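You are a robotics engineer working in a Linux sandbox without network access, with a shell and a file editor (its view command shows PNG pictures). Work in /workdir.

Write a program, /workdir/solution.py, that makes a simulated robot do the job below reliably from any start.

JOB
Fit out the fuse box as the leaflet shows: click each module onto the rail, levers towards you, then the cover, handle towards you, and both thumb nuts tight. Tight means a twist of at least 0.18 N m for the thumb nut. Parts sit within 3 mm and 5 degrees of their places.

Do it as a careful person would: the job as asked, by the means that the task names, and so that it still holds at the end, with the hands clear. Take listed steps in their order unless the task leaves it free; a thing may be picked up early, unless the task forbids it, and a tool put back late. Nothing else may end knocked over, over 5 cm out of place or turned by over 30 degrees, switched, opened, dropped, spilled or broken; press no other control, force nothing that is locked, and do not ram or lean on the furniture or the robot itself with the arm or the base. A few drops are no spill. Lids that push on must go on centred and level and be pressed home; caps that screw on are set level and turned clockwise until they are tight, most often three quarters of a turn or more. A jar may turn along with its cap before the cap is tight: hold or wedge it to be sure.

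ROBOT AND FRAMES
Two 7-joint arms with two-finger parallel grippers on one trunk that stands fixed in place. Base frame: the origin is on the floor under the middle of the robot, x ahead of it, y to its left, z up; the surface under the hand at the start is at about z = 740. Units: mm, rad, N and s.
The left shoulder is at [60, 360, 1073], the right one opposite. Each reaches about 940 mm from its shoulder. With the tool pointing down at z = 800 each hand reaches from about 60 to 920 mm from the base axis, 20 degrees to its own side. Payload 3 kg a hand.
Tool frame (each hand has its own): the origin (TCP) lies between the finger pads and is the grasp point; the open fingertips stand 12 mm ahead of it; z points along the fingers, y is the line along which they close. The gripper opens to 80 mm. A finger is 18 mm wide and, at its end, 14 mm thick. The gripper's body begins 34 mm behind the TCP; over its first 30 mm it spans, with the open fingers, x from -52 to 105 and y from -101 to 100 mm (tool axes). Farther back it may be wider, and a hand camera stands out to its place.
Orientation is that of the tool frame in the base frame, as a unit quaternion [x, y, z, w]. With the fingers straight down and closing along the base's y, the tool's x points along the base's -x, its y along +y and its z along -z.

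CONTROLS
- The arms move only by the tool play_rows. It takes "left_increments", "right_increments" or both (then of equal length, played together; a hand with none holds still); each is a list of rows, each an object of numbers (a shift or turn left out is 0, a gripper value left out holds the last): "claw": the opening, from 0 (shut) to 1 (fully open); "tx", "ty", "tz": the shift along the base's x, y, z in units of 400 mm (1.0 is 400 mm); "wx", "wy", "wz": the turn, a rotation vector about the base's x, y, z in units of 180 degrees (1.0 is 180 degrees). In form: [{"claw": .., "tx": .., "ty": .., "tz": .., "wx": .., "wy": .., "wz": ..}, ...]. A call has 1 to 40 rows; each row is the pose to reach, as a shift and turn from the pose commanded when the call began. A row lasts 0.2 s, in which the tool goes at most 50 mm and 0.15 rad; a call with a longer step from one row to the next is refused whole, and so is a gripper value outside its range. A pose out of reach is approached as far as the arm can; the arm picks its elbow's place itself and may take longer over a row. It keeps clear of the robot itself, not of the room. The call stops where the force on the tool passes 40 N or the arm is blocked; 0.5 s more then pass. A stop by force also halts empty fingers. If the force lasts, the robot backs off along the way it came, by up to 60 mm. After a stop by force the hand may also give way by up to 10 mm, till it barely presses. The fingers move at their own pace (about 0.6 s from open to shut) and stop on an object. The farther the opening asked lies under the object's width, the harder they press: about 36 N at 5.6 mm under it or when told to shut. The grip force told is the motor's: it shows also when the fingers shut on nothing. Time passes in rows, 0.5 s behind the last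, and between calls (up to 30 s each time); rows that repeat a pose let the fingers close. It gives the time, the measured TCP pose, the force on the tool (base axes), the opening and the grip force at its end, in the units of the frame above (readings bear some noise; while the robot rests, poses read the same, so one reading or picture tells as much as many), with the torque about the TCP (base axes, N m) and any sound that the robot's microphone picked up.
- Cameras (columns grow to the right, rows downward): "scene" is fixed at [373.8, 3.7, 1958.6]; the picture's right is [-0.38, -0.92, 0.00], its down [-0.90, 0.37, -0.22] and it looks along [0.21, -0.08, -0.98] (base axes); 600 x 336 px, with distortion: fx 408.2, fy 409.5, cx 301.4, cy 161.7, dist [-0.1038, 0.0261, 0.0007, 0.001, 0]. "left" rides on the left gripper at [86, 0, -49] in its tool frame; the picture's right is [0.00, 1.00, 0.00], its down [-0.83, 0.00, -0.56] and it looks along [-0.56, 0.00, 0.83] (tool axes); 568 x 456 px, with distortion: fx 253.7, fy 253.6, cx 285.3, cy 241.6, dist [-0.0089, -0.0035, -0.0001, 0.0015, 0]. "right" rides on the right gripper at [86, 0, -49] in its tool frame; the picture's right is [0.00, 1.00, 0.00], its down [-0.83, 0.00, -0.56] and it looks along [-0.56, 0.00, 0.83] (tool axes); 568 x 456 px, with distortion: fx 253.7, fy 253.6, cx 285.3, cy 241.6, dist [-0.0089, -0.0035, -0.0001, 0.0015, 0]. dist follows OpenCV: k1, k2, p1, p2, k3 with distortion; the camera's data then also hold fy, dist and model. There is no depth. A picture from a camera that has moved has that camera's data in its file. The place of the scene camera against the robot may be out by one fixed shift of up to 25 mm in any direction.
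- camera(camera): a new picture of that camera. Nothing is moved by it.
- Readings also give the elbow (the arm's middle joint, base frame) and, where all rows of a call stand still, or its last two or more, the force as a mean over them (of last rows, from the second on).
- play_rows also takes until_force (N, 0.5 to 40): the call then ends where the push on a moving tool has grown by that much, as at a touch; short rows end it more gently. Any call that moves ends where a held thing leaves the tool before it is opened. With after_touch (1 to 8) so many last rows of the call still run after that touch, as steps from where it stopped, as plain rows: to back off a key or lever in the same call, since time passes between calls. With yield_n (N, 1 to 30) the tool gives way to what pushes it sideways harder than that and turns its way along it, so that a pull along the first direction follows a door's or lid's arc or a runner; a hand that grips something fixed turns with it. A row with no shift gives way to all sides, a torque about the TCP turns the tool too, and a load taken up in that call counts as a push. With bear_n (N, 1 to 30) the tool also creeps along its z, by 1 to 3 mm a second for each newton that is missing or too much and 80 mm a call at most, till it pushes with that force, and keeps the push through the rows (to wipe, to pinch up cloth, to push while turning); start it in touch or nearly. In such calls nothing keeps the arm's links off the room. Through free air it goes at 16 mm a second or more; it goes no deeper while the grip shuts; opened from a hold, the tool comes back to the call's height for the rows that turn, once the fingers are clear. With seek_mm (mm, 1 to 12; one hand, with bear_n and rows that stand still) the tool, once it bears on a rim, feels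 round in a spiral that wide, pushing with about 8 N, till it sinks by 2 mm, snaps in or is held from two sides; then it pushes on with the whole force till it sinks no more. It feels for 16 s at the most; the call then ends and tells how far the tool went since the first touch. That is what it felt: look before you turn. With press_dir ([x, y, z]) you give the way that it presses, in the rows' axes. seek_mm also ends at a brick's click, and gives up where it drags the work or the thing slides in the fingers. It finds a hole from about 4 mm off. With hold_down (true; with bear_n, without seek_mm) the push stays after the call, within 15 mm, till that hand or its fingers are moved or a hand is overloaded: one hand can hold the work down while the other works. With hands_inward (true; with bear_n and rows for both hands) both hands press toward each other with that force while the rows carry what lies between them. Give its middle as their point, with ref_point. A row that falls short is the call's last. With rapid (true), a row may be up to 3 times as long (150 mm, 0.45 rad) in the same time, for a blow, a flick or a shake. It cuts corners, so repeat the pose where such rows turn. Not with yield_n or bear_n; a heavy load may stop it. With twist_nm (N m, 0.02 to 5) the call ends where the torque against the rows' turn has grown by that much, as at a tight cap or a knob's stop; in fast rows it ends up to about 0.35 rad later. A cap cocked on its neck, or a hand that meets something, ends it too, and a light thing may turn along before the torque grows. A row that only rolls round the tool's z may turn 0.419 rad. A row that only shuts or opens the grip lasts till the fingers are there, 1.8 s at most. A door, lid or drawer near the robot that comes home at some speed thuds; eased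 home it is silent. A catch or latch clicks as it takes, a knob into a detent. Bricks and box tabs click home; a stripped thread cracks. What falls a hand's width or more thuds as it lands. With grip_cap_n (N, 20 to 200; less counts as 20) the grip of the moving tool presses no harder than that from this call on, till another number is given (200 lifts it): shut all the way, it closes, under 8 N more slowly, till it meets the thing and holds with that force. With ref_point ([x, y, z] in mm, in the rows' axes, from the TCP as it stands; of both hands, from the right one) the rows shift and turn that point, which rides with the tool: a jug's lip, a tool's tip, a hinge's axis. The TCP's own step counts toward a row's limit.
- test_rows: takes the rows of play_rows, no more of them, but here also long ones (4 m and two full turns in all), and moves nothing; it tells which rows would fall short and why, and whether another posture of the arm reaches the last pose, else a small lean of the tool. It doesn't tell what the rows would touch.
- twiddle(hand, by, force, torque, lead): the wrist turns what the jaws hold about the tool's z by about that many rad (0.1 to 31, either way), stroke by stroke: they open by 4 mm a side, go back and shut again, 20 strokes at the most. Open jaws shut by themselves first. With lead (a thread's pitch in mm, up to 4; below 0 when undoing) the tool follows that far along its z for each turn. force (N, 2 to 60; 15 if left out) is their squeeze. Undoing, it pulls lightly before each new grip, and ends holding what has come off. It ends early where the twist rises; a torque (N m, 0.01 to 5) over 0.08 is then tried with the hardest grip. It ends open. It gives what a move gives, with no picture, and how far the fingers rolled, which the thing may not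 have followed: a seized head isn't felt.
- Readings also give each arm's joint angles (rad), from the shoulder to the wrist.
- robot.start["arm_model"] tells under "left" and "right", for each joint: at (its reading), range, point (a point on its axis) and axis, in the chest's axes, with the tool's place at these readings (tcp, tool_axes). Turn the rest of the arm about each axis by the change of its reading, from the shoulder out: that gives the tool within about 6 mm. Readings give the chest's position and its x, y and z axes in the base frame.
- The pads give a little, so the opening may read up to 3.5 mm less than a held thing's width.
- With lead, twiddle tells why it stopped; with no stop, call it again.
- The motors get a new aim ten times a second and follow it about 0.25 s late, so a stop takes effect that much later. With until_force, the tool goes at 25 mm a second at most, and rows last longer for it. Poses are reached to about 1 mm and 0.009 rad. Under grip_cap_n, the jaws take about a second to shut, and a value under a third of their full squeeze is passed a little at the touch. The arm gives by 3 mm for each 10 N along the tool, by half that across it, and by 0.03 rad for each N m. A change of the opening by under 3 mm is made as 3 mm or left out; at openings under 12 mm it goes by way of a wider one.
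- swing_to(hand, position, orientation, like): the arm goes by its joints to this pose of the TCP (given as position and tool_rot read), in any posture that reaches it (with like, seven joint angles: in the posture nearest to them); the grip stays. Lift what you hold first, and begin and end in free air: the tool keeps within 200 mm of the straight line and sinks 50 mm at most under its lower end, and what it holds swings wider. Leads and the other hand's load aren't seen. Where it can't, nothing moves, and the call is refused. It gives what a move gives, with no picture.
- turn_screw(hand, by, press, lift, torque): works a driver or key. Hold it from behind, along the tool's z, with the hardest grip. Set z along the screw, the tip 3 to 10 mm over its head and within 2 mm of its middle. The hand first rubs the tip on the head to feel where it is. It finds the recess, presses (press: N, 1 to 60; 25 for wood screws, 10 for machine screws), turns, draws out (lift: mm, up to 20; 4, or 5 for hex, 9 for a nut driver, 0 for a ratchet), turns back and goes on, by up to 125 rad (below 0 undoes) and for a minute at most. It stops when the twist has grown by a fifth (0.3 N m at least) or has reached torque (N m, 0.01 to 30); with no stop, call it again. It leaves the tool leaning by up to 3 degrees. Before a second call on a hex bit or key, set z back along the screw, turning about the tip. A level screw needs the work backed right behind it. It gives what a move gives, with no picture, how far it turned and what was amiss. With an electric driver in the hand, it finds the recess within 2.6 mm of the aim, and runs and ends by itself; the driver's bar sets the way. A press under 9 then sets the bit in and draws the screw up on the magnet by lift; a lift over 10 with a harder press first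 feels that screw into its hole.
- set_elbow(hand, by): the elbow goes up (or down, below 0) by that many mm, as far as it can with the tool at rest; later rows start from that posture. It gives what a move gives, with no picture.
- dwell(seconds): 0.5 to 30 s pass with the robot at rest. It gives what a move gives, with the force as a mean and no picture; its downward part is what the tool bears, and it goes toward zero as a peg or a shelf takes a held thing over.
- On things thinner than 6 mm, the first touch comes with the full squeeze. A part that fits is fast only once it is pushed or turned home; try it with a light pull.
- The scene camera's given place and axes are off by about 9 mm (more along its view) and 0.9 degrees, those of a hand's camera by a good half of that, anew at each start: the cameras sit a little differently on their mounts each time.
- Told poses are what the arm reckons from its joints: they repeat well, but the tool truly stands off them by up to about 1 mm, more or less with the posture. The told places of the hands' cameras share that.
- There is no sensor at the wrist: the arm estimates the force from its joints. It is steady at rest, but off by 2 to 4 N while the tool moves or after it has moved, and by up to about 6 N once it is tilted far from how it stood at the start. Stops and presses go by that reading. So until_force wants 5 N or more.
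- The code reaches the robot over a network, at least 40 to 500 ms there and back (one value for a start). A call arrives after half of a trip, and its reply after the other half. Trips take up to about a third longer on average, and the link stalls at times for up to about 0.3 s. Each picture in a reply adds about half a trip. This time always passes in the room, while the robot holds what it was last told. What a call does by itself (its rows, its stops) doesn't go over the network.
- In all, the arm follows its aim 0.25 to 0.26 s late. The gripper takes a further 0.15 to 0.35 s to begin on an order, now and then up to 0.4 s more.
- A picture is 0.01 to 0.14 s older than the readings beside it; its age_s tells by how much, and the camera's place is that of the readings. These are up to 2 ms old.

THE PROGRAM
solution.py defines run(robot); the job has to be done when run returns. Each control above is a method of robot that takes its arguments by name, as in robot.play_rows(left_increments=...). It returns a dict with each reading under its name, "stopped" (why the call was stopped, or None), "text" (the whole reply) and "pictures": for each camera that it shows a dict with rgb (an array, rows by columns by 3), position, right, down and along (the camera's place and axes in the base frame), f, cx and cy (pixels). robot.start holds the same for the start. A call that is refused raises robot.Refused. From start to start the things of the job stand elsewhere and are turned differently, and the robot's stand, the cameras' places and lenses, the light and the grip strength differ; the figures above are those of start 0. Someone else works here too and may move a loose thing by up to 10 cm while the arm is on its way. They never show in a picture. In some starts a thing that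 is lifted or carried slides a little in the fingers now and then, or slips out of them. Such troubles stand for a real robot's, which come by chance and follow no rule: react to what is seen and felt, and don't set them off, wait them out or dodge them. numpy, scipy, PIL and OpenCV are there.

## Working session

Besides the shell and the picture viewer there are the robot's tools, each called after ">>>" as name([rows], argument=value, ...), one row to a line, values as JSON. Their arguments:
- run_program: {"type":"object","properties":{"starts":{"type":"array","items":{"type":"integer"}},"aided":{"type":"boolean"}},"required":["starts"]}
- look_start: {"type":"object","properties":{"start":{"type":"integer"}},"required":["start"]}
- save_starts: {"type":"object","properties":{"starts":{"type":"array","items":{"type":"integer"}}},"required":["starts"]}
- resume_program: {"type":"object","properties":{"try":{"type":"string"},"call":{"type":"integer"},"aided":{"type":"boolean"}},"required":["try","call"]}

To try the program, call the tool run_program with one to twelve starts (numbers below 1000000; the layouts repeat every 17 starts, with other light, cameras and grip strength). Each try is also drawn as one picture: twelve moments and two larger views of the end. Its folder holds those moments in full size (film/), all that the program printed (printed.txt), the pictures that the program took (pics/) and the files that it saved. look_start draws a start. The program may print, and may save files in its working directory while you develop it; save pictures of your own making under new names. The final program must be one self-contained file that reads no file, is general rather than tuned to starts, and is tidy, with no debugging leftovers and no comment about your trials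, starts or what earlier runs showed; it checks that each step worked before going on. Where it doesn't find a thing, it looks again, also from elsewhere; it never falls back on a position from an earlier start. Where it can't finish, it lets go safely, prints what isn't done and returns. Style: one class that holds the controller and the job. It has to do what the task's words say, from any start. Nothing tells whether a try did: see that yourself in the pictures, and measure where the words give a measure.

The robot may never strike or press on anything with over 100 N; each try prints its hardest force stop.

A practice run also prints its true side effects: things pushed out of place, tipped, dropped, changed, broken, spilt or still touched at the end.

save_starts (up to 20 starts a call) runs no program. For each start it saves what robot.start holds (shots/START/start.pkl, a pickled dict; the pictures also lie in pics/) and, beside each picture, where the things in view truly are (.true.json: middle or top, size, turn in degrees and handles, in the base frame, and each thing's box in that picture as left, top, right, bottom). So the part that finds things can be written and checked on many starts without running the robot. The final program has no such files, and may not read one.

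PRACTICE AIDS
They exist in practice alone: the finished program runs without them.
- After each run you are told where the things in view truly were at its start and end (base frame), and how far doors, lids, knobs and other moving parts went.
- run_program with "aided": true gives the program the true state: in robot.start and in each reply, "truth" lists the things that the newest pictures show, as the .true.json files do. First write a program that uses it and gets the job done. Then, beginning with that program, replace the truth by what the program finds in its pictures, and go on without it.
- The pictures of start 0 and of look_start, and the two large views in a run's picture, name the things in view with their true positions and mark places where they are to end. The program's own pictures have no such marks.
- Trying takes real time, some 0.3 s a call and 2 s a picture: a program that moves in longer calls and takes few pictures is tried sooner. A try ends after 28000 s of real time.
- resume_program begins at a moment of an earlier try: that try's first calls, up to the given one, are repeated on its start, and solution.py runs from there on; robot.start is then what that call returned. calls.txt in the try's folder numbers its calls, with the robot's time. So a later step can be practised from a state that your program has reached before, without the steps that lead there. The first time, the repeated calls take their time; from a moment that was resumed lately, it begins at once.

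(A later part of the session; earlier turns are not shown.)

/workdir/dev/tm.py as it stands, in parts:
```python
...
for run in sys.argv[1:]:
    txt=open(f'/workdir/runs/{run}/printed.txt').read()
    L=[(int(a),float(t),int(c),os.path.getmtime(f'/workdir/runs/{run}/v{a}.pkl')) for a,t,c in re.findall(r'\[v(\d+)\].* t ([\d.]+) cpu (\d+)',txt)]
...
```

View /workdir/runs/023_start135/film.png

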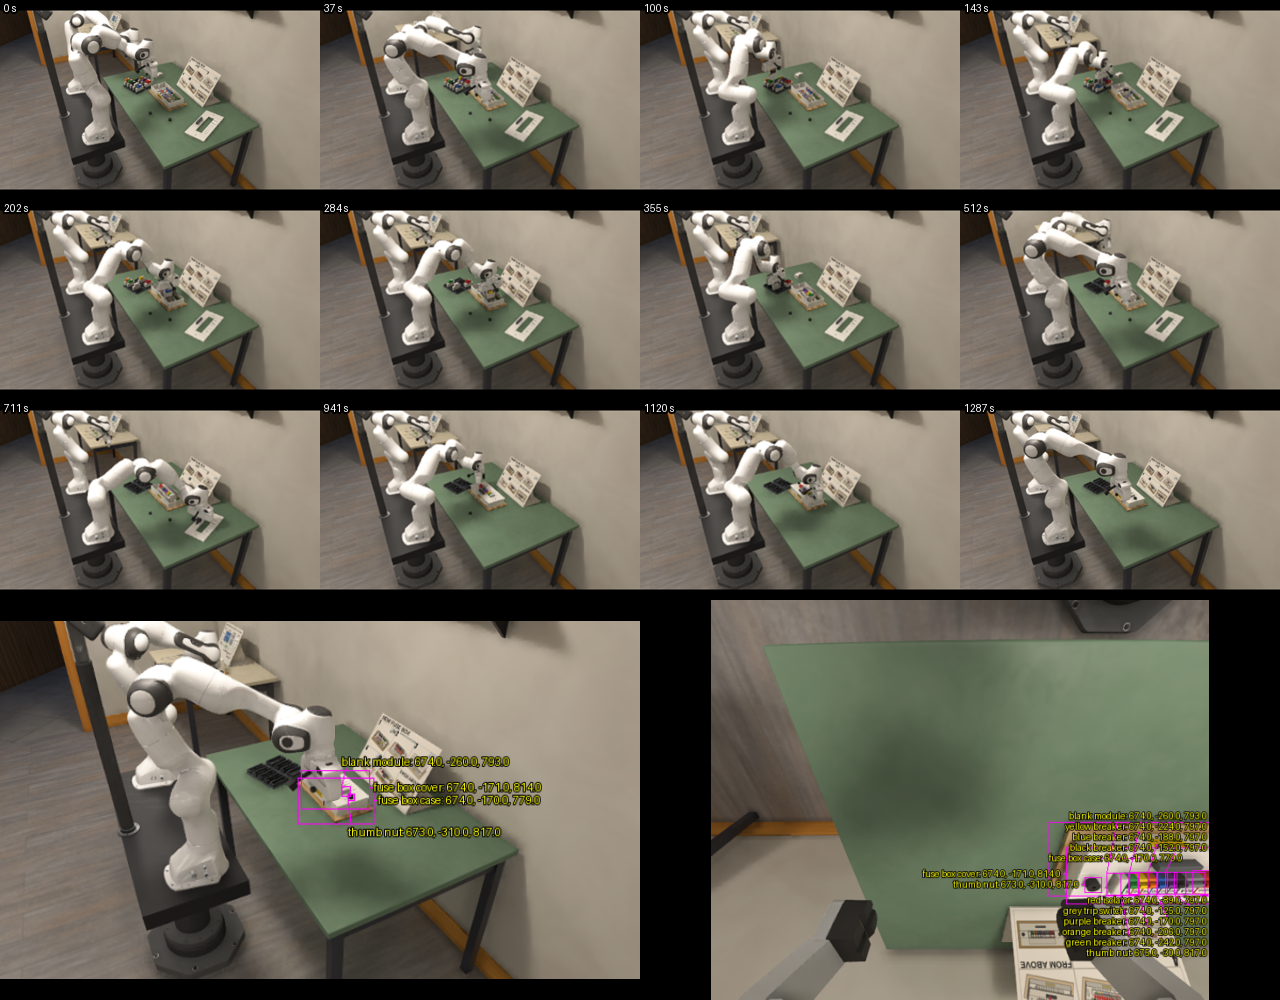

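```bash
cd /workdir; sed -n 140,536p src/a_head.py
```

```text
                points.append(low + size * [0.5 + np.cos(angle) / 2, 0.5 + np.sin(angle) / 2, top])
                tangents.append([-np.sin(angle), np.cos(angle), 0])
            continue
        for axis in np.flatnonzero(size > 4):
            for share in itertools.product(*[spaced(size[a], step, 1) if a == axis else ends[a] for a in range(3)]):
                points.append(low + size * share)
                tangents.append(np.eye(3)[axis])
    return np.array(points), np.array(tangents)


def skin_samples(model, step):
    """Points on a model's outside in random order, their normals and their colours.
    A normal's length is the point's weight: its area, with rare colours counting for more."""
    points, normals, colours = [], [], []
    for low, high, colour, curved in zip(model.low, model.high, model.colour, model.form == "cylinder"):
        size = high - low
        for axis, end in itertools.product(range(3), (0, 1)):
            shares = list(itertools.product(*[[end] if a == axis else spaced(size[a], step, 0) for a in range(3)]))
            area = size.prod() / size[axis] / len(shares)
            for share in np.array(shares, float):
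                normal, outward = np.eye(3)[axis] * (2 * end - 1), np.r_[2 * share[:2] - 1, 0]
                if curved:
                    share[:2] = 0.5 + outward[:2] / max(1.15, 1.15 * norm(outward)) / 2
                    normal = normal if axis == 2 else outward / norm(outward)
                point = low + size * share
                covered = ((point + 0.02 * normal > model.low) & (point + 0.02 * normal < model.high)).all(1).any()
                if area > step ** 2 / 6 and (curved or not covered):
                    points.append(point)
                    normals.append(normal * area)
                    colours.append(colour)
    normals, colours = np.array(normals), np.array(colours)
    areas = np.bincount(colours, norm(normals, axis=1))
    normals /= np.sqrt(areas[colours] * areas.sum())[:, None]
    order = np.random.default_rng(0).permutation(len(points))
    return np.array(points)[order], normals[order], colours[order]


def slabs(low, high, origin, scales):
    """Where rays (given by their components' reciprocals) enter and leave boxes, for each axis."""
    a, b = (np.ascontiguousarray((bound - origin).T, np.float32)[..., None] * scales[:, None] for bound in (low, high))
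    return np.minimum(a, b), np.maximum(a, b)


def cast(model, origin, rays):
    """The rays that meet a model: their numbers, and each hit's distance in ray lengths, colour and face."""
    scales = np.ascontiguousarray(1 / np.where(rays == 0, 1e-9, rays).T, np.float32)
    enter, leave = slabs(*model.bounds[:, None], origin, scales)
    near = np.flatnonzero(np.maximum(enter.max(0), 0) < leave.min(0))
    if not len(near):
        return near, near, near, near
    enter, leave = slabs(model.low, model.high, origin, scales.take(near, 1))
    flat = rays[near, :2]
    for i in np.flatnonzero(model.form == "cylinder"):
        radius = (model.high[i, 0] - model.low[i, 0]) / 2
        away = origin[:2] - model.low[i, :2] - radius
        a, b = (flat ** 2).sum(1) + 1e-9, flat @ away
        square = b * b - a * (away @ away - radius ** 2)
        root = np.sqrt(np.maximum(square, 0))
        enter[:2, i], leave[:2, i] = np.where(square > 0, (-b - root) / a, np.inf), (root - b) / a
    for i in np.flatnonzero(model.form == "bevel"):
        slopes = np.array([AHEAD, -AHEAD, LEFT, -LEFT]) + UP
        rates = slopes @ rays[near].T + 1e-9
        crossings = (np.r_[model.high[i, 0], -model.low[i, 0], model.high[i, 1], -model.low[i, 1]]
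                     + model.low[i, 2] - slopes @ origin)[:, None] / rates
        enter[2, i] = np.maximum(enter[2, i], np.where(rates < 0, crossings, -np.inf).max(0))
        leave[2, i] = np.minimum(leave[2, i], np.where(rates > 0, crossings, np.inf).min(0))
    hits = enter.max(0)
    hits[(hits > leave.min(0)) | (hits < 0)] = np.inf
    part, each = hits.argmin(0), np.arange(len(near))
    return near, hits[part, each], model.colour[part], enter[:, part, each].argmax(0)


def gap(model, at, other, other_at, shifts=((0, 0, 0),)):
    """A lower bound on the distance between two models, taken as boxes, with the first one
    at each of these shifts. Below 0 they overlap."""
    there = inv(at) @ other_at
    own, theirs = np.eye(3), there[:3, :3].T
    crossed = np.cross(own[:, None], theirs[None]).reshape(-1, 3)
    crossed = crossed[norm(crossed, axis=1) > 0.1]
    axes = np.vstack([own, theirs, crossed / norm(crossed, axis=1)[:, None]]).T
    middles = (model.low + model.high) / 2 @ axes, carry(there, (other.low + other.high) / 2) @ axes
    radii = (model.high - model.low) / 2 @ np.abs(axes), (other.high - other.low) / 2 @ np.abs(theirs @ axes)
    apart = (shifts @ at[:3, :3] @ axes)[:, None, None] + (middles[0][:, None] - middles[1])
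    return (np.abs(apart) - (radii[0][:, None] + radii[1])).max(3).min((1, 2))


def underside(model, poses):
    """How high a model's lowest point is at each of these poses."""
    up = poses[..., 2, :3]
    return poses[..., 2, 3] + (up @ (model.low + model.high).T - np.abs(up) @ (model.high - model.low).T).min(-1) / 2


# ------------------------------------------------------------------------------ models

def part_model(parts, step, anchor, anchor_colour, rests):
    """A model that can be looked for. The anchor is a point inside a patch of telling colour;
    rests are the ways in which the thing can lie."""
    model = shape(parts)
    model.edges, model.skin = edge_samples(model, step / 3), skin_samples(model, step)
    model.anchor, model.anchor_colour, model.rests = np.array(anchor, float), COLOURS.index(anchor_colour), rests
    return model


def module_model(name):
    """Origin under the middle, x along the length with the lever towards -x, z up."""
    half, colour = MODULES[name][1] / 2, "white" if name == "blank" else name
    parts = [box(40, half, (6, 46), "white"), box(22.5, half, (46, 66), colour),
             box(22.5, half, (66, 68), colour, "bevel")]
    for s in (1, -1):
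        parts += [box((18 * s, 40 * s), half, (4, 9), "white"), box((20 * s, 39.9 * s), half - 3, (0, 9), "white")]
    if name != "blank":
        parts += [box((-15, -7.3), half - 1.8, (68, 75), colour), box((3, 18.5), half - 2, (68, 68.05), "white")]
    rests = [pose(), pose(roll=90), pose(roll=-90), pose(pitch=90), pose(pitch=-90), pose(roll=180)]
    anchor = ((0, 0, 34), "white") if name in ("blank", "black", "grey") else ((-8, 0, 60), colour)
    return part_model(parts, 9, *anchor, rests)


def case_model():
    """Origin under the middle of the board, x away from the front, y along the rail."""
    parts = [box(92, 180, (0, 13), "wood"), box(72, 160, (13, 17.5), "white"), box(17.3, 111, (17.5, 25), "steel")]
    for s in (1, -1):
        parts += [box((69.3 * s, 72 * s), 160, (13, 65.5), "white"), box(72, (157.3 * s, 160 * s), (13, 65.5), "white"),
                  cylinder(0, 140 * s, 8, (17.5, 65.5), "white"), cylinder(0, 140 * s, 2.5, (65.5, 79), "steel"),
                  box((54, 66), (10 * s, 110 * s), (17.5, 35), "blue" if s > 0 else "green"),
                  box((56, 64), (13 * s, 107 * s), (35, 40), "wood")]
    for name, (y, thickness, _) in MODULES.items():
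        half, colour = thickness / 2 - 2, "white" if name == "blank" else name
        parts += [box(9.7, (y - half, y + half), (25, 25.05), colour),
                  box((42.5, 51), (y - half, y + half), (17.5, 17.55), colour)]
    return part_model(parts, 16, (0, 81, 25), "red", [pose()])


def cover_model():
    """Origin under the middle, axes as those of the case when it is on."""
    parts = [box((-58.5, -44.5), 40, (9, 29.5), "sheen")]
    for s in (1, -1):
        parts += [box((23.3 * s, 76.5 * s), 164.5, (6, 9), "white"), box(23.3, (100 * s, 164.5 * s), (6, 9), "white"),
                  box((73.5 * s, 76.5 * s), 164.5, (0, 6), "white"), box(76.5, (161.5 * s, 164.5 * s), (0, 6), "white"),
                  cylinder(0, 140 * s, 4, (9, 9.05), "hole")]
    return part_model(parts, 14, (50, 0, 8), "white", [pose()])


def holder_model():
    parts = [box(108, 103, (0, 6), "sheen")]
    for _, thickness, (x, y) in MODULES.values():
        half = thickness / 2 + 1
        for s in (1, -1):
            parts += [box((x - 44, x + 44), (y + half * s, y + (half + 3) * s), (6, 24), "sheen"),
                      box((x + 41 * s, x + 44 * s), (y - half, y + half), (6, 24), "sheen")]
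    return part_model(parts, 18, (0, 0, 3), "sheen", [pose()])


@functools.cache
def hand_model(opening, margin=0.0, berth=0.0):
    """Fingers (grown by margin), body, camera and wrist (grown by berth), in the tool frame."""
    parts = [box(30, 103, (-126, -34), "white"), box((30, 108), 28, (-80, -34), "black"),
             box((-52, -30), 25, (-95, -52), "white"), box(55, 55, (-165, -126), "white"),
             box(70, 70, (-280, -165), "white")]
    parts = [(low - berth, high + berth, *rest) for low, high, *rest in parts]
    for s in (1, -1):
        pad = opening / 2
        parts += [box(9 + margin, ((pad - margin) * s, (pad + 15 + margin) * s), (-7, 12 + margin), "black"),
                  box(10.5 + margin, ((pad + 2 - margin) * s, (pad + 21 + margin) * s), (-17, -7), "white"),
                  box(10.5 + margin, ((pad + 2 - margin) * s, (pad + 27 + margin) * s), (-34, -17), "white")]
    return shape(parts)


def nut_model():
    """Origin under the brass collar, z up."""
    parts = [cylinder(0, 0, 12.6, (4, 17), "sheen"), cylinder(0, 0, 8, (0, 4), "wood"),
             cylinder(0, 0, 3.1, (-0.05, 17.05), "hole")]
    model = part_model(parts, 5, (0, 0, 10), "sheen", [pose(), pose(roll=90), pose(roll=180)])
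    skin = skin_samples(shape(parts[:1]), 5)
    model.skin = [column[skin[1][:, 2] >= 0] for column in skin]  # the collar's glint has no sure colour
    return model


def leaflet_model():
    """A wedge, in the axes of its sloping face, with the origin in the middle of its front edge."""
    parts = [box((0, depth), 210, (0, height), "white") for depth, height in ((25, 306), (80, 235), (140, 160))]
    model = part_model(parts, 30, (2, 0, 14), "white", [pose(pitch=30)])
    model.edges = edge_samples(shape([box((0, 0.1), 210, (0, 306), "white")]), 10)
    return model


MODELS = {**{name: module_model(name) for name in MODULES}, **{name: nut_model() for name in NUTS},
          "case": case_model(), "cover": cover_model(), "holder": holder_model(), "leaflet": leaflet_model()}

# Where each part belongs, against the case, and the turns after which it is the same as before.
HOMES = {**{name: pose(0, y, 19) for name, (y, _, _) in MODULES.items()}, "cover": pose(0, 0, 59.5),
         **{name: pose(0, y, 68.5) for name, y in NUTS.items()}}
ALIKE = {**{name: [pose()] for name in HOMES}, "blank": [pose(), pose(yaw=180)],
         **{name: [pose(yaw=yaw) for yaw in range(0, 360, 30)] for name in NUTS}}

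# Where fingertips can press on a part to slide it, and the way that each such spot faces.
SPOTS = {**{name: [((0, s * MODULES[name][1] / 2, 26), s * LEFT) for s in (1, -1)] for name in MODULES},
         **{name: [((0, 0, 17), UP)] for name in NUTS},
         "cover": [((x, y, 9), UP) for x, y in ((50, 0), (-50, 80), (-50, -80))]}


def assembly_model(names):
    """The case with these parts in their places. Only what shows from above counts as its skin."""
    parts = [(low + HOMES[name][:3, 3], high + HOMES[name][:3, 3], *rest)
             for name in names for low, high, *rest in MODELS[name].parts]
    model = part_model(MODELS["case"].parts + parts, 16, (0, 81, 85 if "red" in names else 25), "red", [pose()])
    points, normals, _ = model.skin
    which, far, _, _ = cast(model, 3000 * UP, points + 9 * unit(normals) - 3000 * UP)
    model.skin = [np.delete(column, which[far < 1], 0) for column in model.skin]
    return model


def misfit(name, at, other_at):
    """How far the corners of a thing stand apart at two poses."""
    corners = MODELS[name].corners
    return norm(carry(at, corners) - carry(other_at, corners), axis=1).max()


# ------------------------------------------------------------------- grasps and postures

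def pinches(name):
    """Ways to pinch a part: the point between the pads' middles, the closing line, the fingers' direction,
    the width, the play of the open fingers, a toll for awkwardness, and whether it can be fitted from there."""
    for degrees in (0, *range(12, 180, 13), *range(-12, -180, -13), 180):
        s, c = np.sin(np.radians(degrees)), np.cos(np.radians(degrees))
        pad = 9 * (abs(s) + abs(c))  # half the extent of a pad turned like this
        if name in MODULES:
            thickness = MODULES[name][1]
            for aside in (0, 3, -3, 5, -5):
                final = abs(degrees) < 15 and abs(aside) < 4
                yield (0, aside, 49 + pad), AHEAD, (0, s, -c), 45, 13, abs(aside) / 50, final
            if 90 < abs(degrees) < 135:  # over the shoulder from behind, just under the side face
                point = 0, -np.sign(s) * (thickness / 2 - 3), 46 + (12 + 3 * abs(c)) / abs(s)
                yield point, AHEAD, (0, s, -c), 45, 13, 1.5, False
            for x, z in ((10, 58), (-10, 58), (28, 33), (-28, 33), (0, 28)):
                yield (x, 0, z), LEFT, (s, 0, -c), thickness, 9, 0.8, False
            for end, aside in itertools.product((1, -1), (0, 5, -5)):
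                yield (end * (24.5 + pad), aside, 23), UP, (c, s, 0), 46, 13, 1.2, False
        elif name == "cover":
            for y in (0, 20, -20):
                yield (-51.5, y, 12 + pad), AHEAD, (0, s, -c), 14, 9, abs(y) / 20, abs(degrees) < 30
        else:
            for turn in (pose(yaw=yaw)[:3, :3] for yaw in range(0, 360, 30)):
                way = turn @ (s, 0, -c)
                yield 8.5 * UP - (3.2 + 7 * abs(s * c) / 0.5) * way, turn @ LEFT, way, 25, 15, 0, degrees == 0


@functools.cache
def grasps_of(name):
    """Those pinches that the open hand can make without touching the part, with its camera on either side."""
    grasps = []
    for point, closing, way, width, play, toll, final in pinches(name):
        for sign in (1, -1) if name not in NUTS else (1,):
            grip = frame(np.c_[np.cross(sign * closing, way), sign * closing, way], point - 3 * np.array(way))
            hand = hand_model(width + play, berth=2)
            if gap(hand, grip, MODELS[name], np.eye(4), np.outer((0, -15, -30), way)).min() > 1.5:
                grasps.append(Record(grip=grip, width=width, opening=width + play, toll=toll, final=final))
    return grasps


def unit(vectors):
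    return vectors / (norm(vectors, axis=-1, keepdims=True) + 1e-9)


def dot(a, b):
    return (a * b).sum(-1, keepdims=True)


def posture(hand, tools):
    """An arm, elbow up, at these tool poses: the wrist's distance from the shoulder, the bend of the wrist
    (below 0 it is bent backwards) and the last joint's angle from the middle of its range."""
    along = tools[..., :3, 2]
    flange = tools[..., :3, 3] - 207 * along - [60, 360 * SIDE[hand], 1073]
    forearm = unit(flange)
    outward = unit(forearm - dot(forearm, along) * along)
    for _ in range(3):
        wrist = flange - 88 * outward
        stretch = norm(wrist, axis=-1, keepdims=True)
        dip = np.arccos(np.clip((stretch ** 2 + 393 ** 2 - 327 ** 2) / (2 * 393 * stretch), -1, 1)) + 0.21
        forearm = np.cos(dip) * unit(wrist) + np.sin(dip) * unit(wrist[..., 2:] * wrist / stretch ** 2 - UP)
        across = unit(forearm - dot(forearm, along) * along)
        outward = np.where(dot(across, outward) < -0.5, -across, across)
    twist = np.arctan2(dot(tools[..., :3, 0], np.cross(along, outward)), -dot(tools[..., :3, 0], outward))
    return (stretch[..., 0], np.degrees(np.arctan2(dot(forearm, outward), dot(forearm, along)))[..., 0],
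            (SIDE[hand] * np.degrees(twist[..., 0]) + 45 + 180) % 360 - 180)


def lean_of(tools):
    return np.degrees(np.arccos(np.clip(-tools[..., 2, 2], -1, 1)))


def effort(hand, tools):
    """How awkward these tool poses are for an arm; endless where it can't take them."""
    stretch, bend, roll = posture(hand, tools)
    lean = lean_of(tools)
    from_other_arm = norm((tools[..., :2, 3] - 207 * tools[..., :2, 2]) - [60, -360 * SIDE[hand]], axis=-1)
    excesses = [lean / 50, (stretch - 660) / 32, (stretch - 700) / 6, (400 - stretch) / 80, (np.abs(roll) - 120) / 30,
                (15 - bend) / 15, (bend - 125) / 25, (300 - from_other_arm) / 35]
    cost = (np.maximum(excesses, 0) ** 2).sum(0)
    possible = ((lean < 83) & (stretch < 717) & (stretch > 300) & (np.abs(roll) < 160) & (bend > -10)
                & (from_other_arm > 220))
    return np.where(possible, cost, np.inf)


def tightness(room):
    """A toll for a hand that has only this much room; endless where it would touch."""
    return np.where(room > 0.3, np.maximum(2.5 - room, 0) ** 2, np.inf)


def arm_of(start, hand):
    """The model of an arm that the robot tells at the start, and the pose of the chest that bears it."""
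    told = {key: np.array(value, float) for key, value in start["arm_model"][hand].items()}
    return Record(**told, chest=frame(np.transpose(start["chest axes"]), start["chest position"]))


def linkage(arm, angles):
    """For rows of joint angles (rad): the tool's poses, and for each joint a point on its axis and its direction."""
    at, points, axes = np.tile(arm.chest, (len(angles), 1, 1)), [], []
    for point, axis, turns in zip(arm.point, arm.axis, (angles - arm.at).T):
        points.append(at[:, :3] @ np.r_[point, 1])
        axes.append(at[:, :3, :3] @ axis)
        at[:, :3, :3] = at[:, :3, :3] @ Rotation.from_rotvec(np.outer(turns, axis)).as_matrix()
        at[:, :3, 3] = points[-1] - at[:, :3, :3] @ point
    return at @ frame(arm.tool_axes.T, arm.tcp), np.stack(points, 1), np.stack(axes, 1)


def solve_arm(arm, tool, angles):
    """Leads rows of joint angles to a tool pose, with the elbow up and the joints off their ends as far as
    that goes. Returns the angles and the strain that is left in them, endless where the pose isn't reached."""
    low, high = arm.range.T
    easy = low + [0.7, 0.5, -low[2], 0.7, 0.9, 0.9, 0.7], high - [0.7, 0.5, high[2], 0.4, 0.9, 0.6, 0.7]
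    for _ in range(40):
        tools, points, axes = linkage(arm, angles)
        turns = Rotation.from_matrix(tool[:3, :3] @ tools[:, :3, :3].transpose(0, 2, 1)).as_rotvec()
        miss = np.c_[tool[:3, 3] - tools[:, :3, 3], 300 * turns]
        rates = np.dstack([np.cross(axes, tools[:, None, :3, 3] - points), 300 * axes])
        excess = angles - np.clip(angles, *easy)
        stiffness = (excess != 0) * np.array([4, 4, 1, 4, 4, 4, 4])
        step = np.linalg.solve(rates @ rates.transpose(0, 2, 1) + np.eye(7) * (stiffness + 1)[:, None],
                               rates @ miss[..., None] - (stiffness * excess)[..., None])[..., 0]
        angles = angles + step / np.maximum(1, np.abs(step).max(1, keepdims=True) / 0.4)
        angles = np.clip(angles, low + [0.2, 0.15, 0.2, 0.45, 0.2, 0.2, 0.15], high - 0.15)
        if np.abs(step).max() < 0.005:
            break
    return angles, np.where(norm(miss, axis=1) < 3, (stiffness * excess ** 2).sum(1), np.inf)


def joints_along(arm, stops):
    """The easiest posture that gets along these tool poses: its joint angles at the first one, and its strain."""
    seeds = np.array([(0, 0.4, 0, 1.8, wrist, 1, roll) for wrist in (-1.5, 0, 1.5) for roll in (-2.6, -0.8, 1)])
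    angles, worst = solve_arm(arm, stops[-1], seeds)
    for tool in stops[-2::-1]:
        before, (angles, strain) = angles, solve_arm(arm, tool, angles)
        worst = np.where(np.abs(angles - before).max(1) < 1.5, np.maximum(worst, strain), np.inf)
    return angles[worst.argmin()], worst.min()


def course(stops, step, turn_step):
    """Tool poses that lead straight from stop to stop."""
    poses = []
    for start, end in itertools.pairwise(stops):
        change = offset(end, start).reshape(2, 3)
        count = int(np.ceil(max(*norm(change, axis=1) / [step, turn_step], 0.01)))
        poses += [nudged(start, *change * share / count) for share in range(1, count + 1)]
    return poses


def raised(tool):
    """A tool pose lifted to where the hand can travel, however it leans."""
    return nudged(tool, max(CRUISE - tool[2, 3], CRUISE - 60 - underside(hand_model(80), tool), 0) * UP)


def approach(tool):
    """The stops on the way down to a grasp."""
    return [raised(tool @ pose(z=-45)), tool @ pose(z=-45), tool]


def cheapest_chain(cost, is_home, direct):
    """The cheapest way to get a part from place 0 to a home, given the cost of each hold (columns) at each
    place (rows): as the (place, hold) pairs where it is taken and left. With direct it may go in one leg."""
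    ahead = np.where(is_home, 0, np.inf)
    for _ in range(3):
        held = (cost + ahead[:, None]).min(0)
        ahead = np.where(is_home, 0, (cost + held).min(1) + 2.5)
        ahead[0] = np.inf
    chain, place = [], 0
    while not is_home[place] and len(chain) < 10:
        legs = cost + np.where(is_home & (not direct and not chain), np.inf, ahead)[:, None]
        hold = (cost[place] + legs.min(0)).argmin()
        chain += [(place, hold), (legs[:, hold].argmin(), hold)]
        if np.isinf(cost[chain[-2]] + legs[chain[-1]]):
            return None
        place = chain[-1][0]
    return chain


class Setback(Exception):
    """A step didn't work out as it should have."""
```

```bash
cd /workdir; cat src/b_vision.py
```

```text
# ---------------------------------------------------------------------------- pictures

def project(lens, points):
    """Pixels (column, row) of points given in the camera's frame."""
    depth = np.maximum(points[..., 2], 1.0)
    x, y = points[..., 0] / depth, points[..., 1] / depth
    k1, k2, p1, p2 = (float(k) for k in lens["dist"][:4])
    square = np.minimum(x * x + y * y, 4)
    gain = 1 + (k1 + k2 * square) * square
    return np.stack([lens["f"] * (x * gain + 2 * p1 * x * y + p2 * (square + 2 * x * x)) + lens["cx"],
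                     lens["fy"] * (y * gain + 2 * p2 * x * y + p1 * (square + 2 * y * y)) + lens["cy"]], -1)


def coarse_rays(lens):
    """The rays, in the camera's frame, of every second pixel of every second row."""
    pixels = np.mgrid[:len(lens["rgb"]):2, :len(lens["rgb"][0]):2][::-1].reshape(2, -1).T.astype(float)
    matrix = np.array([[lens["f"], 0, lens["cx"]], [0, lens["fy"], lens["cy"]], [0, 0, 1]])
    flat = cv2.undistortPoints(pixels[:, None].copy(), matrix, np.array(lens["dist"], float))[:, 0]
    return np.c_[flat, np.ones(len(flat))]


def coarse_index(view, points):
    """Which of those coarse pixels show these points of the camera's frame, and whether any does."""
    rows, columns = view.image[::2, ::2].shape[:2]
    u, v = np.moveaxis(np.rint(project(view.lens, points) / 2).astype(int), -1, 0)
    inside = (u >= 0) & (u < columns) & (v >= 0) & (v < rows) & (points[..., 2] > 20)
    return (v * columns + u) * inside, inside


def likeness(view, bench_colour):
    """How well each coarse pixel goes with each colour of the palette, from 0 to 1."""
    balance = 115 * np.array([0.82, 1, 0.87]) / bench_colour
    red, green, blue = np.log((view.image[::2, ::2].reshape(-1, 3) * balance + 8) / 123).T
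    light = np.maximum(np.maximum(red, green), blue)
    out = []
    for a, a_span, b, b_span, darkest, brightest in PALETTE.values():
        hue = ((red - green - a) / a_span) ** 2 + ((blue - green - b) / b_span) ** 2
        hue = hue / (1 + 6 * np.maximum(-0.7 - light, 0) * (brightest < 0))  # the darkest pixels have no sure hue
        out.append(1 / (1 + hue ** 2) / (1 + np.exp(6 * np.maximum(darkest - light, light - brightest))))
    return np.array(out, np.float32)


def edge_maps(image):
    """For eight directions: how plain an edge across that direction lies within two pixels, from 0 to 1."""
    gain = np.sqrt(30 / (cv2.blur(image.mean(2), (7, 7)) + 15))
    dx, dy = (cv2.Sobel(image, cv2.CV_32F, *order) / 4 for order in ((1, 0), (0, 1)))
    slopes = np.array([norm(dx * np.cos(way) + dy * np.sin(way), axis=2) * gain for way in np.arange(8) * np.pi / 8])
    plain = (np.clip(slopes / 10 - 0.3, 0, 1) * (slopes > 0.9 * slopes.max(0))).astype(np.float32)
    return np.array([cv2.GaussianBlur(cv2.dilate(each, np.ones((3, 3))), (0, 0), 0.8) for each in plain])


def nearness(distance):
    """How much a picture counts for what it shows from that far."""
    return np.minimum(1, (300 / distance) ** 2)


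def support(matches):
    """The share of a model's plainly visible edges that the pictures bear out."""
    hits = sum(np.sum(m.bold * (m.miss < m.allowed)) for m in matches)
    return hits / (sum(np.sum(m.bold) for m in matches) + 4)


def lowest(name, at):
    return underside(MODELS[name], at) if name != "leaflet" else at[2, 3]


def middle(name, at):
    return carry(at, MODELS[name].middle)


def levelled(at):
    """The pose with the axis that is nearest to upright made quite upright."""
    axis = at[:3, np.abs(at[2, :3]).argmax()]
    spin = np.cross(axis * np.sign(axis[2]), UP)
    return nudged(at, 0, spin * np.arcsin(norm(spin)) / (norm(spin) + 1e-12))


class FuseBoxJob:
    def __init__(self, robot):
        self.robot = robot
        self.readings = robot.start
        self.arms = {hand: arm_of(robot.start, hand) for hand in SIDE}
        self.random = np.random.default_rng(0)
        self.where = {}  # thing: its pose
        self.mount = {}  # hand: its camera's pose against the TCP and the camera's told axes
        self.bench_colour = {}  # hand: the bench as its camera shows it
        self.bench = None  # outline of the bench top
        self.hand = None  # the hand at work; the other one waits aside
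        self.load = None  # what that hand holds, and how
        self.fitted = []  # the parts that are in their places
        self.shunned = []  # hands and tool poses that didn't work out
        self.unsure = False  # whether a setback may have shifted things since the last survey

    # ------------------------------------------------------------------------- seeing

    def view_of(self, hand, picture, readings):
        axes = Rotation.from_matrix(np.c_[picture["right"], picture["down"], picture["along"]]).as_matrix()
        tool = frame(Rotation.from_quat(readings[hand + "_tool_rot"]).as_matrix(), readings[hand + "_position"])
        self.mount.setdefault(hand, frame(np.eye(3), (picture["position"] - tool[:3, 3]) @ axes))
        image = cv2.GaussianBlur(np.asarray(picture["rgb"], np.float32), (0, 0), 0.6)
        return Record(hand=hand, lens=picture, image=image, tool=tool, told=frame(axes, tool[:3, 3]), wobble=np.eye(4),
                      fingers=hand_model(float(readings[hand + "_grip_width"]), 1.5), rays=None, colours=None)

    def eye(self, view):
        """The pose of the camera that took a view."""
        return view.told @ self.mount[view.hand] @ view.wobble

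    def in_sight(self, view, points):
        """The share of these points that lie within a view's picture."""
        return coarse_index(view, carry(inv(self.eye(view)), points))[1].mean()

    def trace(self, view, rays):
        """What rays from a view's camera meet: distance in ray lengths, colour (-1: the hand) and face."""
        eye = self.eye(view)
        reach = (TABLE - 2 - eye[2, 3]) / np.minimum(rays @ eye[2, :3], -1e-3)
        colour, face = np.zeros(len(rays), int), np.zeros(len(rays), int)
        for name, at in list(self.where.items()) + [(None, view.tool)]:
            local = inv(at) @ eye
            which, far, tint, side = cast(MODELS[name] if name else view.fingers, local[:3, 3], rays @ local[:3, :3].T)
            nearer = far < reach[which]
            which = which[nearer]
            reach[which], colour[which], face[which] = far[nearer], tint[nearer] if name else -1, side[nearer]
        return reach, colour, face

    def room(self, model, at, names, shifts=((0, 0, 0),)):
        """The least gap between a model and the things named, up to 100, for each of these shifts of the model."""
        shifts = np.asarray(shifts, float)
        least = np.full(len(shifts), 100.0)
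        for name in names:
            other, other_at = MODELS[name], self.where[name]
            apart = norm(carry(at, model.middle) + shifts - middle(name, other_at), axis=1)
            near = apart - model.radius - other.radius < least
            if near.any():
                least[near] = np.minimum(least[near], gap(model, at, other, other_at, shifts[near]))
        return least

    def on_bench(self, points, margin=0.0):
        """Whether points lie over the bench top, at least this far from its edge."""
        along = np.roll(self.bench, -1, 0) - self.bench
        inward = along[:, ::-1] * [-1, 1] / norm(along, axis=1)[:, None]
        return (np.asarray(points)[..., :2] @ inward.T - (self.bench * inward).sum(1) > margin).all(-1)

    def learn_bench(self, views):
        """Takes the bench's colour in each camera, and its outline, from the first views."""
        cells = np.mgrid[150:1300:10, -1100:1100:10, TABLE:TABLE + 1][..., 0].transpose(1, 2, 0)
        ahead = (np.abs(cells[..., 0] - 600) < 250) & (np.abs(cells[..., 1]) < 500)
        shown = [coarse_index(view, carry(inv(self.eye(view)), cells)) for view in views]
        for hand in SIDE:
            pixels = np.vstack([view.image[::2, ::2].reshape(-1, 3)[index[inside & ahead]]
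                                for view, (index, inside) in zip(views, shown) if view.hand == hand])
            tint = np.log(pixels + 8) @ [-1, 2, -1]
            low, high = np.percentile(tint, (60, 90))
            self.bench_colour[hand] = np.median(pixels[(tint > low) & (tint < high)], 0)
        votes = sum((likeness(view, self.bench_colour[view.hand])[0][index] - 0.4) * inside
                    for view, (index, inside) in zip(views, shown))
        top = cv2.morphologyEx((votes > 0.2).astype(np.uint8), cv2.MORPH_OPEN, np.ones((5, 5), np.uint8))
        hull = cv2.convexHull(cells[top > 0][:, :2].astype(np.float32))
        self.bench = cv2.approxPolyDP(hull, 8, True)[:, 0].astype(float)

    def match_edges(self, view, name, span):
        """Pairs a thing's visible edges with the nearest edges of the picture, up to span pixels off."""
        points, tangents = MODELS[name].edges
        local = inv(self.eye(view)) @ self.where[name]
        seen = carry(local, points)
        pixels = project(view.lens, seen)
        along = project(view.lens, carry(local, points + tangents)) - pixels
        scale = seen[:, 2] / view.lens["f"]
        keep = np.flatnonzero((scale > 0.1) & (norm(along, axis=1) * scale > 0.25) & (pixels > 6).all(1)
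                              & (pixels < np.array(view.image.shape[1::-1]) - 7).all(1))
        if len(keep) < 5:
            return None
        along = along / (norm(along, axis=1)[:, None] + 1e-9)
        across = along[:, ::-1] * [-1, 1]
        beside = np.c_[across * scale[:, None], np.zeros(len(seen))][keep]
        rays = seen[keep] + np.array([-2.2, -0.4, 0.4, 2.2])[:, None, None] * beside
        reach, colour, face = (a.reshape(4, -1) for a in self.trace(view, rays.reshape(-1, 3)))
        surface = colour * 3 + face
        clean = ((np.abs(reach[1:3].min(0) - 1) * norm(seen[keep], axis=1) < 2.5) & (colour >= 0).all(0)
                 & (surface[0] == surface[1]) & (surface[1] != surface[2]) & (surface[2] == surface[3]))
        keep, bold = keep[clean], (colour[1] != colour[2])[clean]
        if not len(keep):
            return None
        pixels, along, across = pixels[keep], along[keep], across[keep]
        steps = np.arange(-span - 1.25, span + 1.3, 0.25)
        line = pixels[:, None] + steps[:, None] * across[:, None]
        profile = sum(cv2.remap(view.image, (line + k * along[:, None]).astype(np.float32), None, cv2.INTER_LINEAR,
                                borderMode=cv2.BORDER_REPLICATE) for k in (-1, 0, 1)) / 3
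        slope = norm(profile[:, 8:] - profile[:, :-8], axis=2) * np.sqrt(30 / (profile.mean((1, 2)) + 15))[:, None]
        before, at, after, steps = slope[:, :-2], slope[:, 1:-1], slope[:, 2:], steps[5:-5]
        merit = ((at >= before) & (at > after) & (at > 4)) * np.minimum(at, 25) * np.exp(-(steps / span) ** 2)
        best = np.arange(len(keep)), merit.argmax(1)
        bend = np.minimum(before[best] - 2 * at[best] + after[best], -1e-6)
        miss = steps[best[1]] + np.clip((before[best] - after[best]) / bend / 8, -0.25, 0.25)
        weight = (merit[best] > 0) * np.minimum(at[best], 20) / 20
        return Record(view=view, name=name, points=points[keep], target=pixels + miss[:, None] * across,
                      across=across, weight=weight, bold=bold, miss=np.where(weight > 0, np.abs(miss), np.inf),
                      allowed=0.8 + 0.3 / scale[keep])

    def adjust(self, matches, priors, scale):
        """Least squares on edge matches, in which misses of well over scale pixels count for little.

        priors maps what is free to (expected pose, axes, six deviations along and about them): a thing
        by its name, a camera's mount by its hand, and the arm's own error in one view by that view's id."""
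        slots = {key: slice(6 * i, 6 * i + 6) for i, key in enumerate(priors)}
        views = {id(m.view): m.view for m in matches}
        for _ in range(4):
            normal, gradient = np.zeros((6 * len(slots),) * 2), np.zeros(6 * len(slots))
            for m in matches:
                eye, at = self.eye(m.view), self.where[m.name]
                seen = carry(inv(eye) @ at, m.points)
                error = ((project(m.view.lens, seen) - m.target) * m.across).sum(1)
                pull = np.c_[m.across, -(m.across * seen[:, :2]).sum(1) / seen[:, 2]] * (m.view.lens["f"] / seen[:, 2:])
                push = pull @ eye[:3, :3].T
                by_camera = -np.c_[pull, np.cross(seen, pull)]
                by_thing = np.c_[push, np.cross(m.points @ at[:3, :3].T, push)]
                blocks = [(slots[key], rows) for key, rows in
                          ((m.name, by_thing), (m.view.hand, by_camera), (id(m.view), by_camera)) if key in slots]
                weight = m.weight ** 2 / (1 + (error / scale) ** 2)
                for a, rows in blocks:
                    gradient[a] += rows.T @ (weight * error)
                    for b, columns in blocks:
                        normal[a, b] += (rows.T * weight) @ columns
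            current = {**self.where, **self.mount, **{key: view.wobble for key, view in views.items()}}
            for key, (expected, axes, deviations) in priors.items():
                root = np.kron(np.eye(2), axes.T) / np.array(deviations)[:, None]
                normal[slots[key], slots[key]] += root.T @ root
                gradient[slots[key]] += root.T @ root @ offset(current.get(key, expected), expected)
            step = -np.linalg.solve(normal, gradient)
            for key, slot in slots.items():
                moved = nudged(current.get(key, np.eye(4)), step[slot][:3], step[slot][3:])
                if key in views:
                    views[key].wobble = moved
                elif key in SIDE:
                    self.mount[key] = moved
                elif key in MODELS:
                    self.where[key] = moved

    def fit(self, views, priors, spans=(4, 3, 2)):
        """Fits whatever priors name to the edges in these views; returns the last matches."""
        for span in spans:
            matches = [m for view in views for name in priors if name in MODELS
                       for m in [self.match_edges(view, name, span)] if m]
            self.adjust(matches, priors, span / 4)
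        return matches

    def loosely(self, name):
        """The prior of a thing that may lie in any way."""
        return self.where[name], np.eye(3), [5, 5, 5, 0.15, 0.15, 0.15]

    def resting(self, name, slack=0.1):
        """The prior of a thing that may have shifted, but lies as level and as high as it did."""
        return self.where[name], np.eye(3), [5, 5, slack, slack / 50, slack / 50, 0.15]

    def evidence(self, view):
        """What each colour would explain of a view beyond the things known, and how far off those are."""
        if view.rays is None:
            view.rays, view.colours = coarse_rays(view.lens), likeness(view, self.bench_colour[view.hand])
        eye = self.eye(view)
        reach, colour, _ = self.trace(view, view.rays)
        beyond = (colour == 0) & ~self.on_bench(carry(eye, view.rays * reach[:, None]), 8)
        known = np.where(beyond, view.colours.max(0), view.colours[colour, np.arange(len(colour))])
        return Record(view=view, gain=2 * (view.colours - np.maximum(known, 0.5)), reach=reach.astype(np.float32))

    def appeal(self, name, poses, evidence, count):
        """How much of a thing's skin, at each of these poses, the pictures' colours speak for."""
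        points, normals, colours = (a[:count] for a in MODELS[name].skin)
        total, shown = np.zeros(len(poses)), np.full(len(poses), 0.5)
        points, normals = points.astype(np.float32), normals.astype(np.float32)
        for each in evidence:
            local = (inv(self.eye(each.view)) @ poses).astype(np.float32)
            some = np.flatnonzero(coarse_index(each.view, local[:, :3, :3] @ MODELS[name].middle + local[:, :3, 3])[1]
                                  | (name not in MODULES))
            axes, origin = local[some, :3, :3], local[some, :3, 3]
            seen = points @ axes.transpose(0, 2, 1) + origin[:, None]
            facing = -(np.einsum("nij,ni->nj", axes, origin) @ normals.T + (normals * points).sum(1))
            index, inside = coarse_index(each.view, seen)
            distance = norm(axes @ MODELS[name].middle + origin, axis=1)
            trust = nearness(distance)
            weight = np.maximum(facing, 0) * inside * (trust / distance)[:, None]
            total[some] += (weight * (seen[..., 2] < each.reach[index] + 4) * each.gain[colours, index]).sum(1)
            shown[some] += inside.mean(1) * trust
        return total / shown / (norm(normals, axis=1).sum() / 4)

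    def polish(self, name, at, evidence, spread):
        """Climbs from a pose to where the colours fit best, by random trials that narrow down."""
        centred = frame(np.eye(3), MODELS[name].middle)
        for narrowing in 0.82 ** np.arange(9):
            steps = self.random.normal(size=(90, 6)) * spread * narrowing
            poses = np.repeat((at @ centred)[None], len(steps), 0)
            poses[:, :3, :3] = Rotation.from_rotvec(steps[:, 3:]).as_matrix() @ at[:3, :3]
            poses[:, :3, 3] += steps[:, :3]
            best = steps[np.argsort(-self.appeal(name, poses @ inv(centred), evidence, 400))[:8]].mean(0)
            at = nudged(at @ centred, best[:3], best[3:]) @ inv(centred)
        return at

    def proposals(self, name, evidence, near, levels, rests):
        """Rough poses of a thing, the likeliest first, each unlike the ones before it."""
        model = MODELS[name]
        cells = np.mgrid[200:1200:7, -1000:1000:7].reshape(2, -1).T
        cells = cells[self.on_bench(cells) & (True if near is None else norm(cells - near[:2], axis=1) < 220)]
        turns = np.array([pose(yaw=yaw) for yaw in range(0, 360, 40 if name in NUTS else 15)])
        starts, gains = [], []
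        for rest, level in itertools.product(rests, levels):
            height = TABLE + level - lowest(name, rest) + carry(rest, model.anchor)[2]
            spots = np.c_[cells, np.full(len(cells), height)]
            total, shown = 0, 0.5
            for each in evidence:
                seen = carry(inv(self.eye(each.view)), spots)
                index, inside = coarse_index(each.view, seen)
                trust = (inside & (seen[:, 2] < each.reach[index] + 15)) * nearness(norm(seen, axis=1))
                total, shown = total + trust * np.maximum(each.gain[model.anchor_colour, index], -0.5), shown + trust
            gain = total / shown
            for i in np.argsort(-gain)[:900]:
                starts.append(frame(rest[:3, :3], spots[i] - carry(rest, model.anchor)))
                gains.append(gain[i])
        likely = np.flatnonzero(np.array(gains) > 0.5 * max(gains, default=0))
        if not len(likely):
            return
        starts = np.array(starts)[self.random.permutation(likely)[:900]]
        anchors = starts[:, :3, :3] @ model.anchor + starts[:, :3, 3]
        poses = np.repeat(starts[:, None], len(turns), 1)
        poses[..., :3, :3] = turns[:, :3, :3] @ poses[..., :3, :3]
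        poses[..., :3, 3] = anchors[:, None] - poses[..., :3, :3] @ model.anchor
        poses = poses.reshape(-1, 4, 4)
        for count, kept in ((40, 1500), (400, 400)):
            poses = poses[np.argsort(-self.appeal(name, poses, evidence, count))[:kept]]
        taken = []
        while len(poses):
            if not self.buried(name, poses[0], 12):
                yield poses[0]
            taken.append(middle(name, poses[0]))
            places = poses[:, :3] @ np.r_[model.middle, 1]
            along, _, upright = (poses[:, :3, :3] * poses[0, :3, :3]).sum(1).T
            turned = (upright < 0.8) | (name not in NUTS) & ((np.abs(along) if name in MODULES else along) < 0.8)
            crowded = (norm(places[:, None] - taken, axis=2) < 45).sum(1) >= 4
            poses = poses[(turned | (norm(places - taken[-1], axis=1) > 20)) & ~crowded]

    def settle(self, name, views):
        """Fits a thing freely; if it then lies nearly flat, fits it as lying quite flat. Returns the support."""
        if name not in HOMES:
            at, spans = self.where[name], (20, 20, 12, 6, 3, 2) if name == "leaflet" else (6, 4, 3, 2)
            self.where[name] = pose(*at[:2, 3], TABLE, heading(at[:3, 0])) @ MODELS[name].rests[0]
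            return support(self.fit(views, {name: self.resting(name)}, spans))
        matches = self.fit(views, {name: self.loosely(name)}, (4, 3, 2, 2))
        flat = levelled(self.where[name])
        if norm(offset(flat, self.where[name])[3:]) < (1.0 if name in NUTS else 0.045):
            height = lowest(name, flat) - TABLE
            self.where[name] = nudged(flat, -height * UP * (abs(height) < 3))
            matches = self.fit(views, {name: self.resting(name, 0.1 if abs(height) < 3 else 0.3)}, (2, 2))
        return support(matches)

    def buried(self, name, at, depth):
        """Whether a part at this pose would reach that deep into another thing."""
        solid = [other for other in self.others(name) if other != "holder"]
        return name in HOMES and self.room(MODELS[name], at, solid)[0] < -depth

    def mistaken(self, name, at, evidence):
        """Whether a part at this pose would lie inside something or in the air, or looks more like another one."""
        inside = self.buried(name, at, 9 if name in NUTS else 6)  # a stud may be in a nut
        afloat = lowest(name, at) > TABLE + 8 and self.room(MODELS[name], at, self.where)[0] > 4
        rivals = [other for other in MODULES if name in MODULES and other not in (name, "blank", *self.where)
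                  and MODULES[other][1] == MODULES[name][1]]
        own, *theirs = (self.appeal(each, at[None], evidence, 2000)[0] for each in (name, *rivals))
        return inside or afloat or max(theirs, default=own) > own + 0.1

    def judge(self, name, evidence):
        """Settles a thing as it is noted, and keeps it or its reverse: a module's lever is told by
        its colour, and the collar of a nut that lies on its side by its edges."""
        views = [each.view for each in evidence]
        edges, at = self.settle(name, views), self.where[name]
        if name in MODULES and name != "blank":
            if self.appeal(name, np.array([at, at @ pose(yaw=180)]), evidence, 2000).argmax():
                self.where[name] = at @ pose(yaw=180)
                edges, at = self.settle(name, views), self.where[name]
        elif name in NUTS and abs(at[2, 2]) < 0.5 and len(views) > 1:
            self.where[name] = at @ pose(z=21, roll=180)
            edges, at = max((edges, at), (self.settle(name, views), self.where[name]), key=lambda way: way[0])
        del self.where[name]
        mistaken = name in HOMES and self.mistaken(name, at, evidence)
        return Record(at=at, edges=edges, colours=self.appeal(name, at[None], evidence, 2000)[0], mistaken=mistaken)

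    def hints(self, name):
        """Poses of a thing that follow from other things: modules in their pockets, a nut on its stud,
        and the holder round the modules that stand in it."""
        if name in MODULES and "holder" in self.where:
            return [self.where["holder"] @ pose(*MODULES[name][2], 6)]
        if name in NUTS and "cover" in self.fitted:
            return [self.where["cover"] @ pose(0, NUTS[name], 12)]
        if name != "holder":
            return []
        standing = [other for other in MODULES if other in self.where and slant(self.where[other][:3, 2]) < 5
                    and abs(self.where[other][2, 3] - TABLE - 6) < 3]
        guesses = [levelled(self.where[other]) @ inv(pose(*MODULES[other][2])) for other in standing[:3]]
        return [nudged(at, (TABLE - at[2, 3]) * UP) for at in guesses]

    def candidates(self, name, evidence, near, levels, hints):
        """Yields judged poses of a thing: first the hints, then what the colours suggest."""
        model = MODELS[name]
        tilt = 0.1 if name in MODULES else 0.0
        spin = 0.3 if name in NUTS else 0.12
        spread = [7, 7, 30 * tilt, tilt, tilt, spin] if name != "leaflet" else [10, 40, 0, 0, 0, 0.05]
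        groups = [] if not levels else [model.rests[:1], model.rests[1:]] if name in NUTS else [model.rests]
        proposed = (at for rests in groups
                    for at in itertools.islice(self.proposals(name, evidence, near, levels, rests), 8))
        for count, rough in enumerate(itertools.chain(hints, proposed)):
            corners = carry(rough, model.corners)
            close = sorted(evidence, key=lambda each: norm(self.eye(each.view)[:3, 3] - corners.mean(0)))
            close = [each for each in close if self.in_sight(each.view, corners) > 0.3][:6]
            self.where[name] = rough if count < len(hints) else self.polish(name, rough, close, spread)
            yield self.judge(name, close)

    def search(self, name, views, hints=(), near=None, levels=(0,)):
        """Looks for a thing in these views: at the hinted poses, then resting at these heights over the bench,
        anywhere or near a point. Notes its pose and returns whether it is there."""
        self.where.pop(name, None)
        hints = [*hints, *self.hints(name)]
        least_edges = 0.68 if name in NUTS else 0.2 if name == "holder" else 0.55
        evidence = [self.evidence(view) for view in views]
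        best, merit = None, least_edges + 0.15
        for count, each in enumerate(self.candidates(name, evidence, near, levels, hints)):
            if DEBUG > 1: f = each; print("      cand", name, round(f.edges, 2), round(f.colours, 2), f.mistaken, f.at[:3, 3], f.at[2, :3], round(heading(f.at[:3, 0])))
            hinted = count < len(hints)
            score = each.edges + each.colours / 2 + 0.05 * hinted
            least_colours = 1.5 * (0.8 - each.edges) if name in NUTS else 0.02
            coloured = each.colours > (-0.3 if hinted and each.edges > 0.75 else least_colours)
            if coloured and not each.mistaken and each.edges > least_edges and score > merit:
                best, merit = each, score
            if best and best.edges > 0.7 and merit > 0.9 and count != len(hints):
                break
        if best:
            if DEBUG: print("    found", name, round(best.edges, 2), round(best.colours, 2), best.at[:3, 3].round(1), best.at[2, :3].round(2), round(heading(best.at[:3, 0])), "of", count + 1)
            self.where[name] = best.at
        return bool(best)

    def calibrate(self, views):
        """Finds the case in each view by itself, then the camera mounts with which all views agree."""
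        evidence = [self.evidence(view) for view in views]
        rough = next(self.proposals("case", evidence, None, (0,), MODELS["case"].rests), None)
        if rough is None:
            return False
        rough = self.polish("case", rough, evidence, [8, 8, 0, 0, 0, 0.1])
        matches = []
        for each in evidence:
            if self.in_sight(each.view, carry(rough, MODELS["case"].corners)) > 0.4:
                self.where["case"] = self.polish("case", rough, [each], [6, 6, 5, 0, 0, 0.02])
                prior = self.where["case"], np.eye(3), [5, 5, 5, 0.01, 0.01, 0.05]
                own = self.fit([each.view], {"case": prior}, (6, 4, 3, 2))
                if DEBUG: print("   cal", each.view.hand, round(support(own), 2), self.where["case"][:3, 3])
                matches += own if support(own) > 0.6 else []
        self.where["case"] = rough
        priors = {"case": self.resting("case"), **self.mount_priors()}
        for scale in (30, 3, 1):
            self.adjust(matches, priors, scale)
        matches = self.fit(views, priors, (3, 2))
        if all(support([m for m in matches if m.view.hand == hand]) > 0.55 for hand in SIDE):
            return True
        del self.where["case"]
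        return False

    def mount_priors(self):
        return {hand: (at, np.eye(3), [10, 10, 10, 0.02, 0.02, 0.02]) for hand, at in self.mount.items()}

    def refine_mounts(self, views):
        """Fits the mounts once more, together with all that is known and each view's small error of the arm."""
        priors = {name: self.resting(name, 0.05 if abs(lowest(name, at) - TABLE) < 0.5 else 1.0)
                  for name, at in self.where.items() if name in (*MODULES, "case", "cover")}
        priors.update({id(view): (np.eye(4), np.eye(3), [0.08] * 3 + [0.0002] * 3) for view in views})
        self.fit(views, {**priors, **self.mount_priors()}, (3, 2, 2))
```

```bash
cd /workdir; grep -H "seated" runs/01[4-9]*/printed.txt runs/02*/printed.txt | sed 's/runs\///; s/\/printed.txt: *seated//' | awk '{ for(i=2;i<=NF;i++) if ($i ~ /^[01]\.[0-9]+$/) {v=$i; break}; if (v<0.76) print }' | head -50; grep -h "seated" runs/01[4-9]*/printed.txt runs/02*/printed.txt | wc -l; echo; grep -H "Setback" runs/019*/printed.txt runs/020*/printed.txt runs/023*/printed.txt | sed 's/runs\///; s/\/printed.txt//' | sort | uniq -c
```

```text
014_start69 blank 0.65 [ 0.26  0.27 -0.05  0.67  0.06  0.04]
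014_start83 blank 0.56 [ 0.17  0.45  0.86  0.08  0.15 -0.06]
016_start90 blank 0.49 [0.24 0.41 0.13 0.97 0.04 0.23]
016_start97 blank 0.62 [ 0.04  0.31  0.2   0.63 -0.11  0.02]
021_start119 cover 0.71 [ 0.33 -0.51 -0.12 -0.06  0.08 -0.26]
023_start126 blank 0.59 [0.45 0.04 0.12 0.27 0.46 0.22]
023_start127 blank 0.71 [ 0.21  0.19  0.24  0.85  0.15 -0.17]
233

      1 019_start106:Setback: the cover has slipped out.
      1 019_start106:Setback: the first nut has slipped out.
      1 019_start106:Setback: the red has slipped out.
      1 019_start106:Setback: the right hand didn't get through: stopped in row 1 (right hand): the held thing left the tool; the commanded pose is now the measured one.
      1 019_start108:Setback: the black has slipped out.
      1 019_start108:Setback: the grey has slipped out.
      1 019_start108:Setback: the left hand didn't get through: stopped in row 1 (left hand): the held thing left the tool; the commanded pose is now the measured one.
      1 019_start108:Setback: the red has slipped out.
      1 019_start111:Setback: the black has slipped out.
      1 019_start116:Setback: the black has slipped out.
      3 019_start116:Setback: the blue has slipped out.
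      1 019_start116:Setback: the right hand didn't get through: stopped in row 1 (right hand): the held thing left the tool; the commanded pose is now the measured one.
      1 020_start121:Setback: the cover has slipped out.
      1 020_start121:Setback: the grey has slipped out.
      1 020_start122:Setback: the black has slipped out.
      1 020_start122:Setback: the second nut is no longer between the fingers.
      1 023_start126:Setback: the blank isn't seen in its place.
      2 023_start135:Setback: the grey has slipped out.
```

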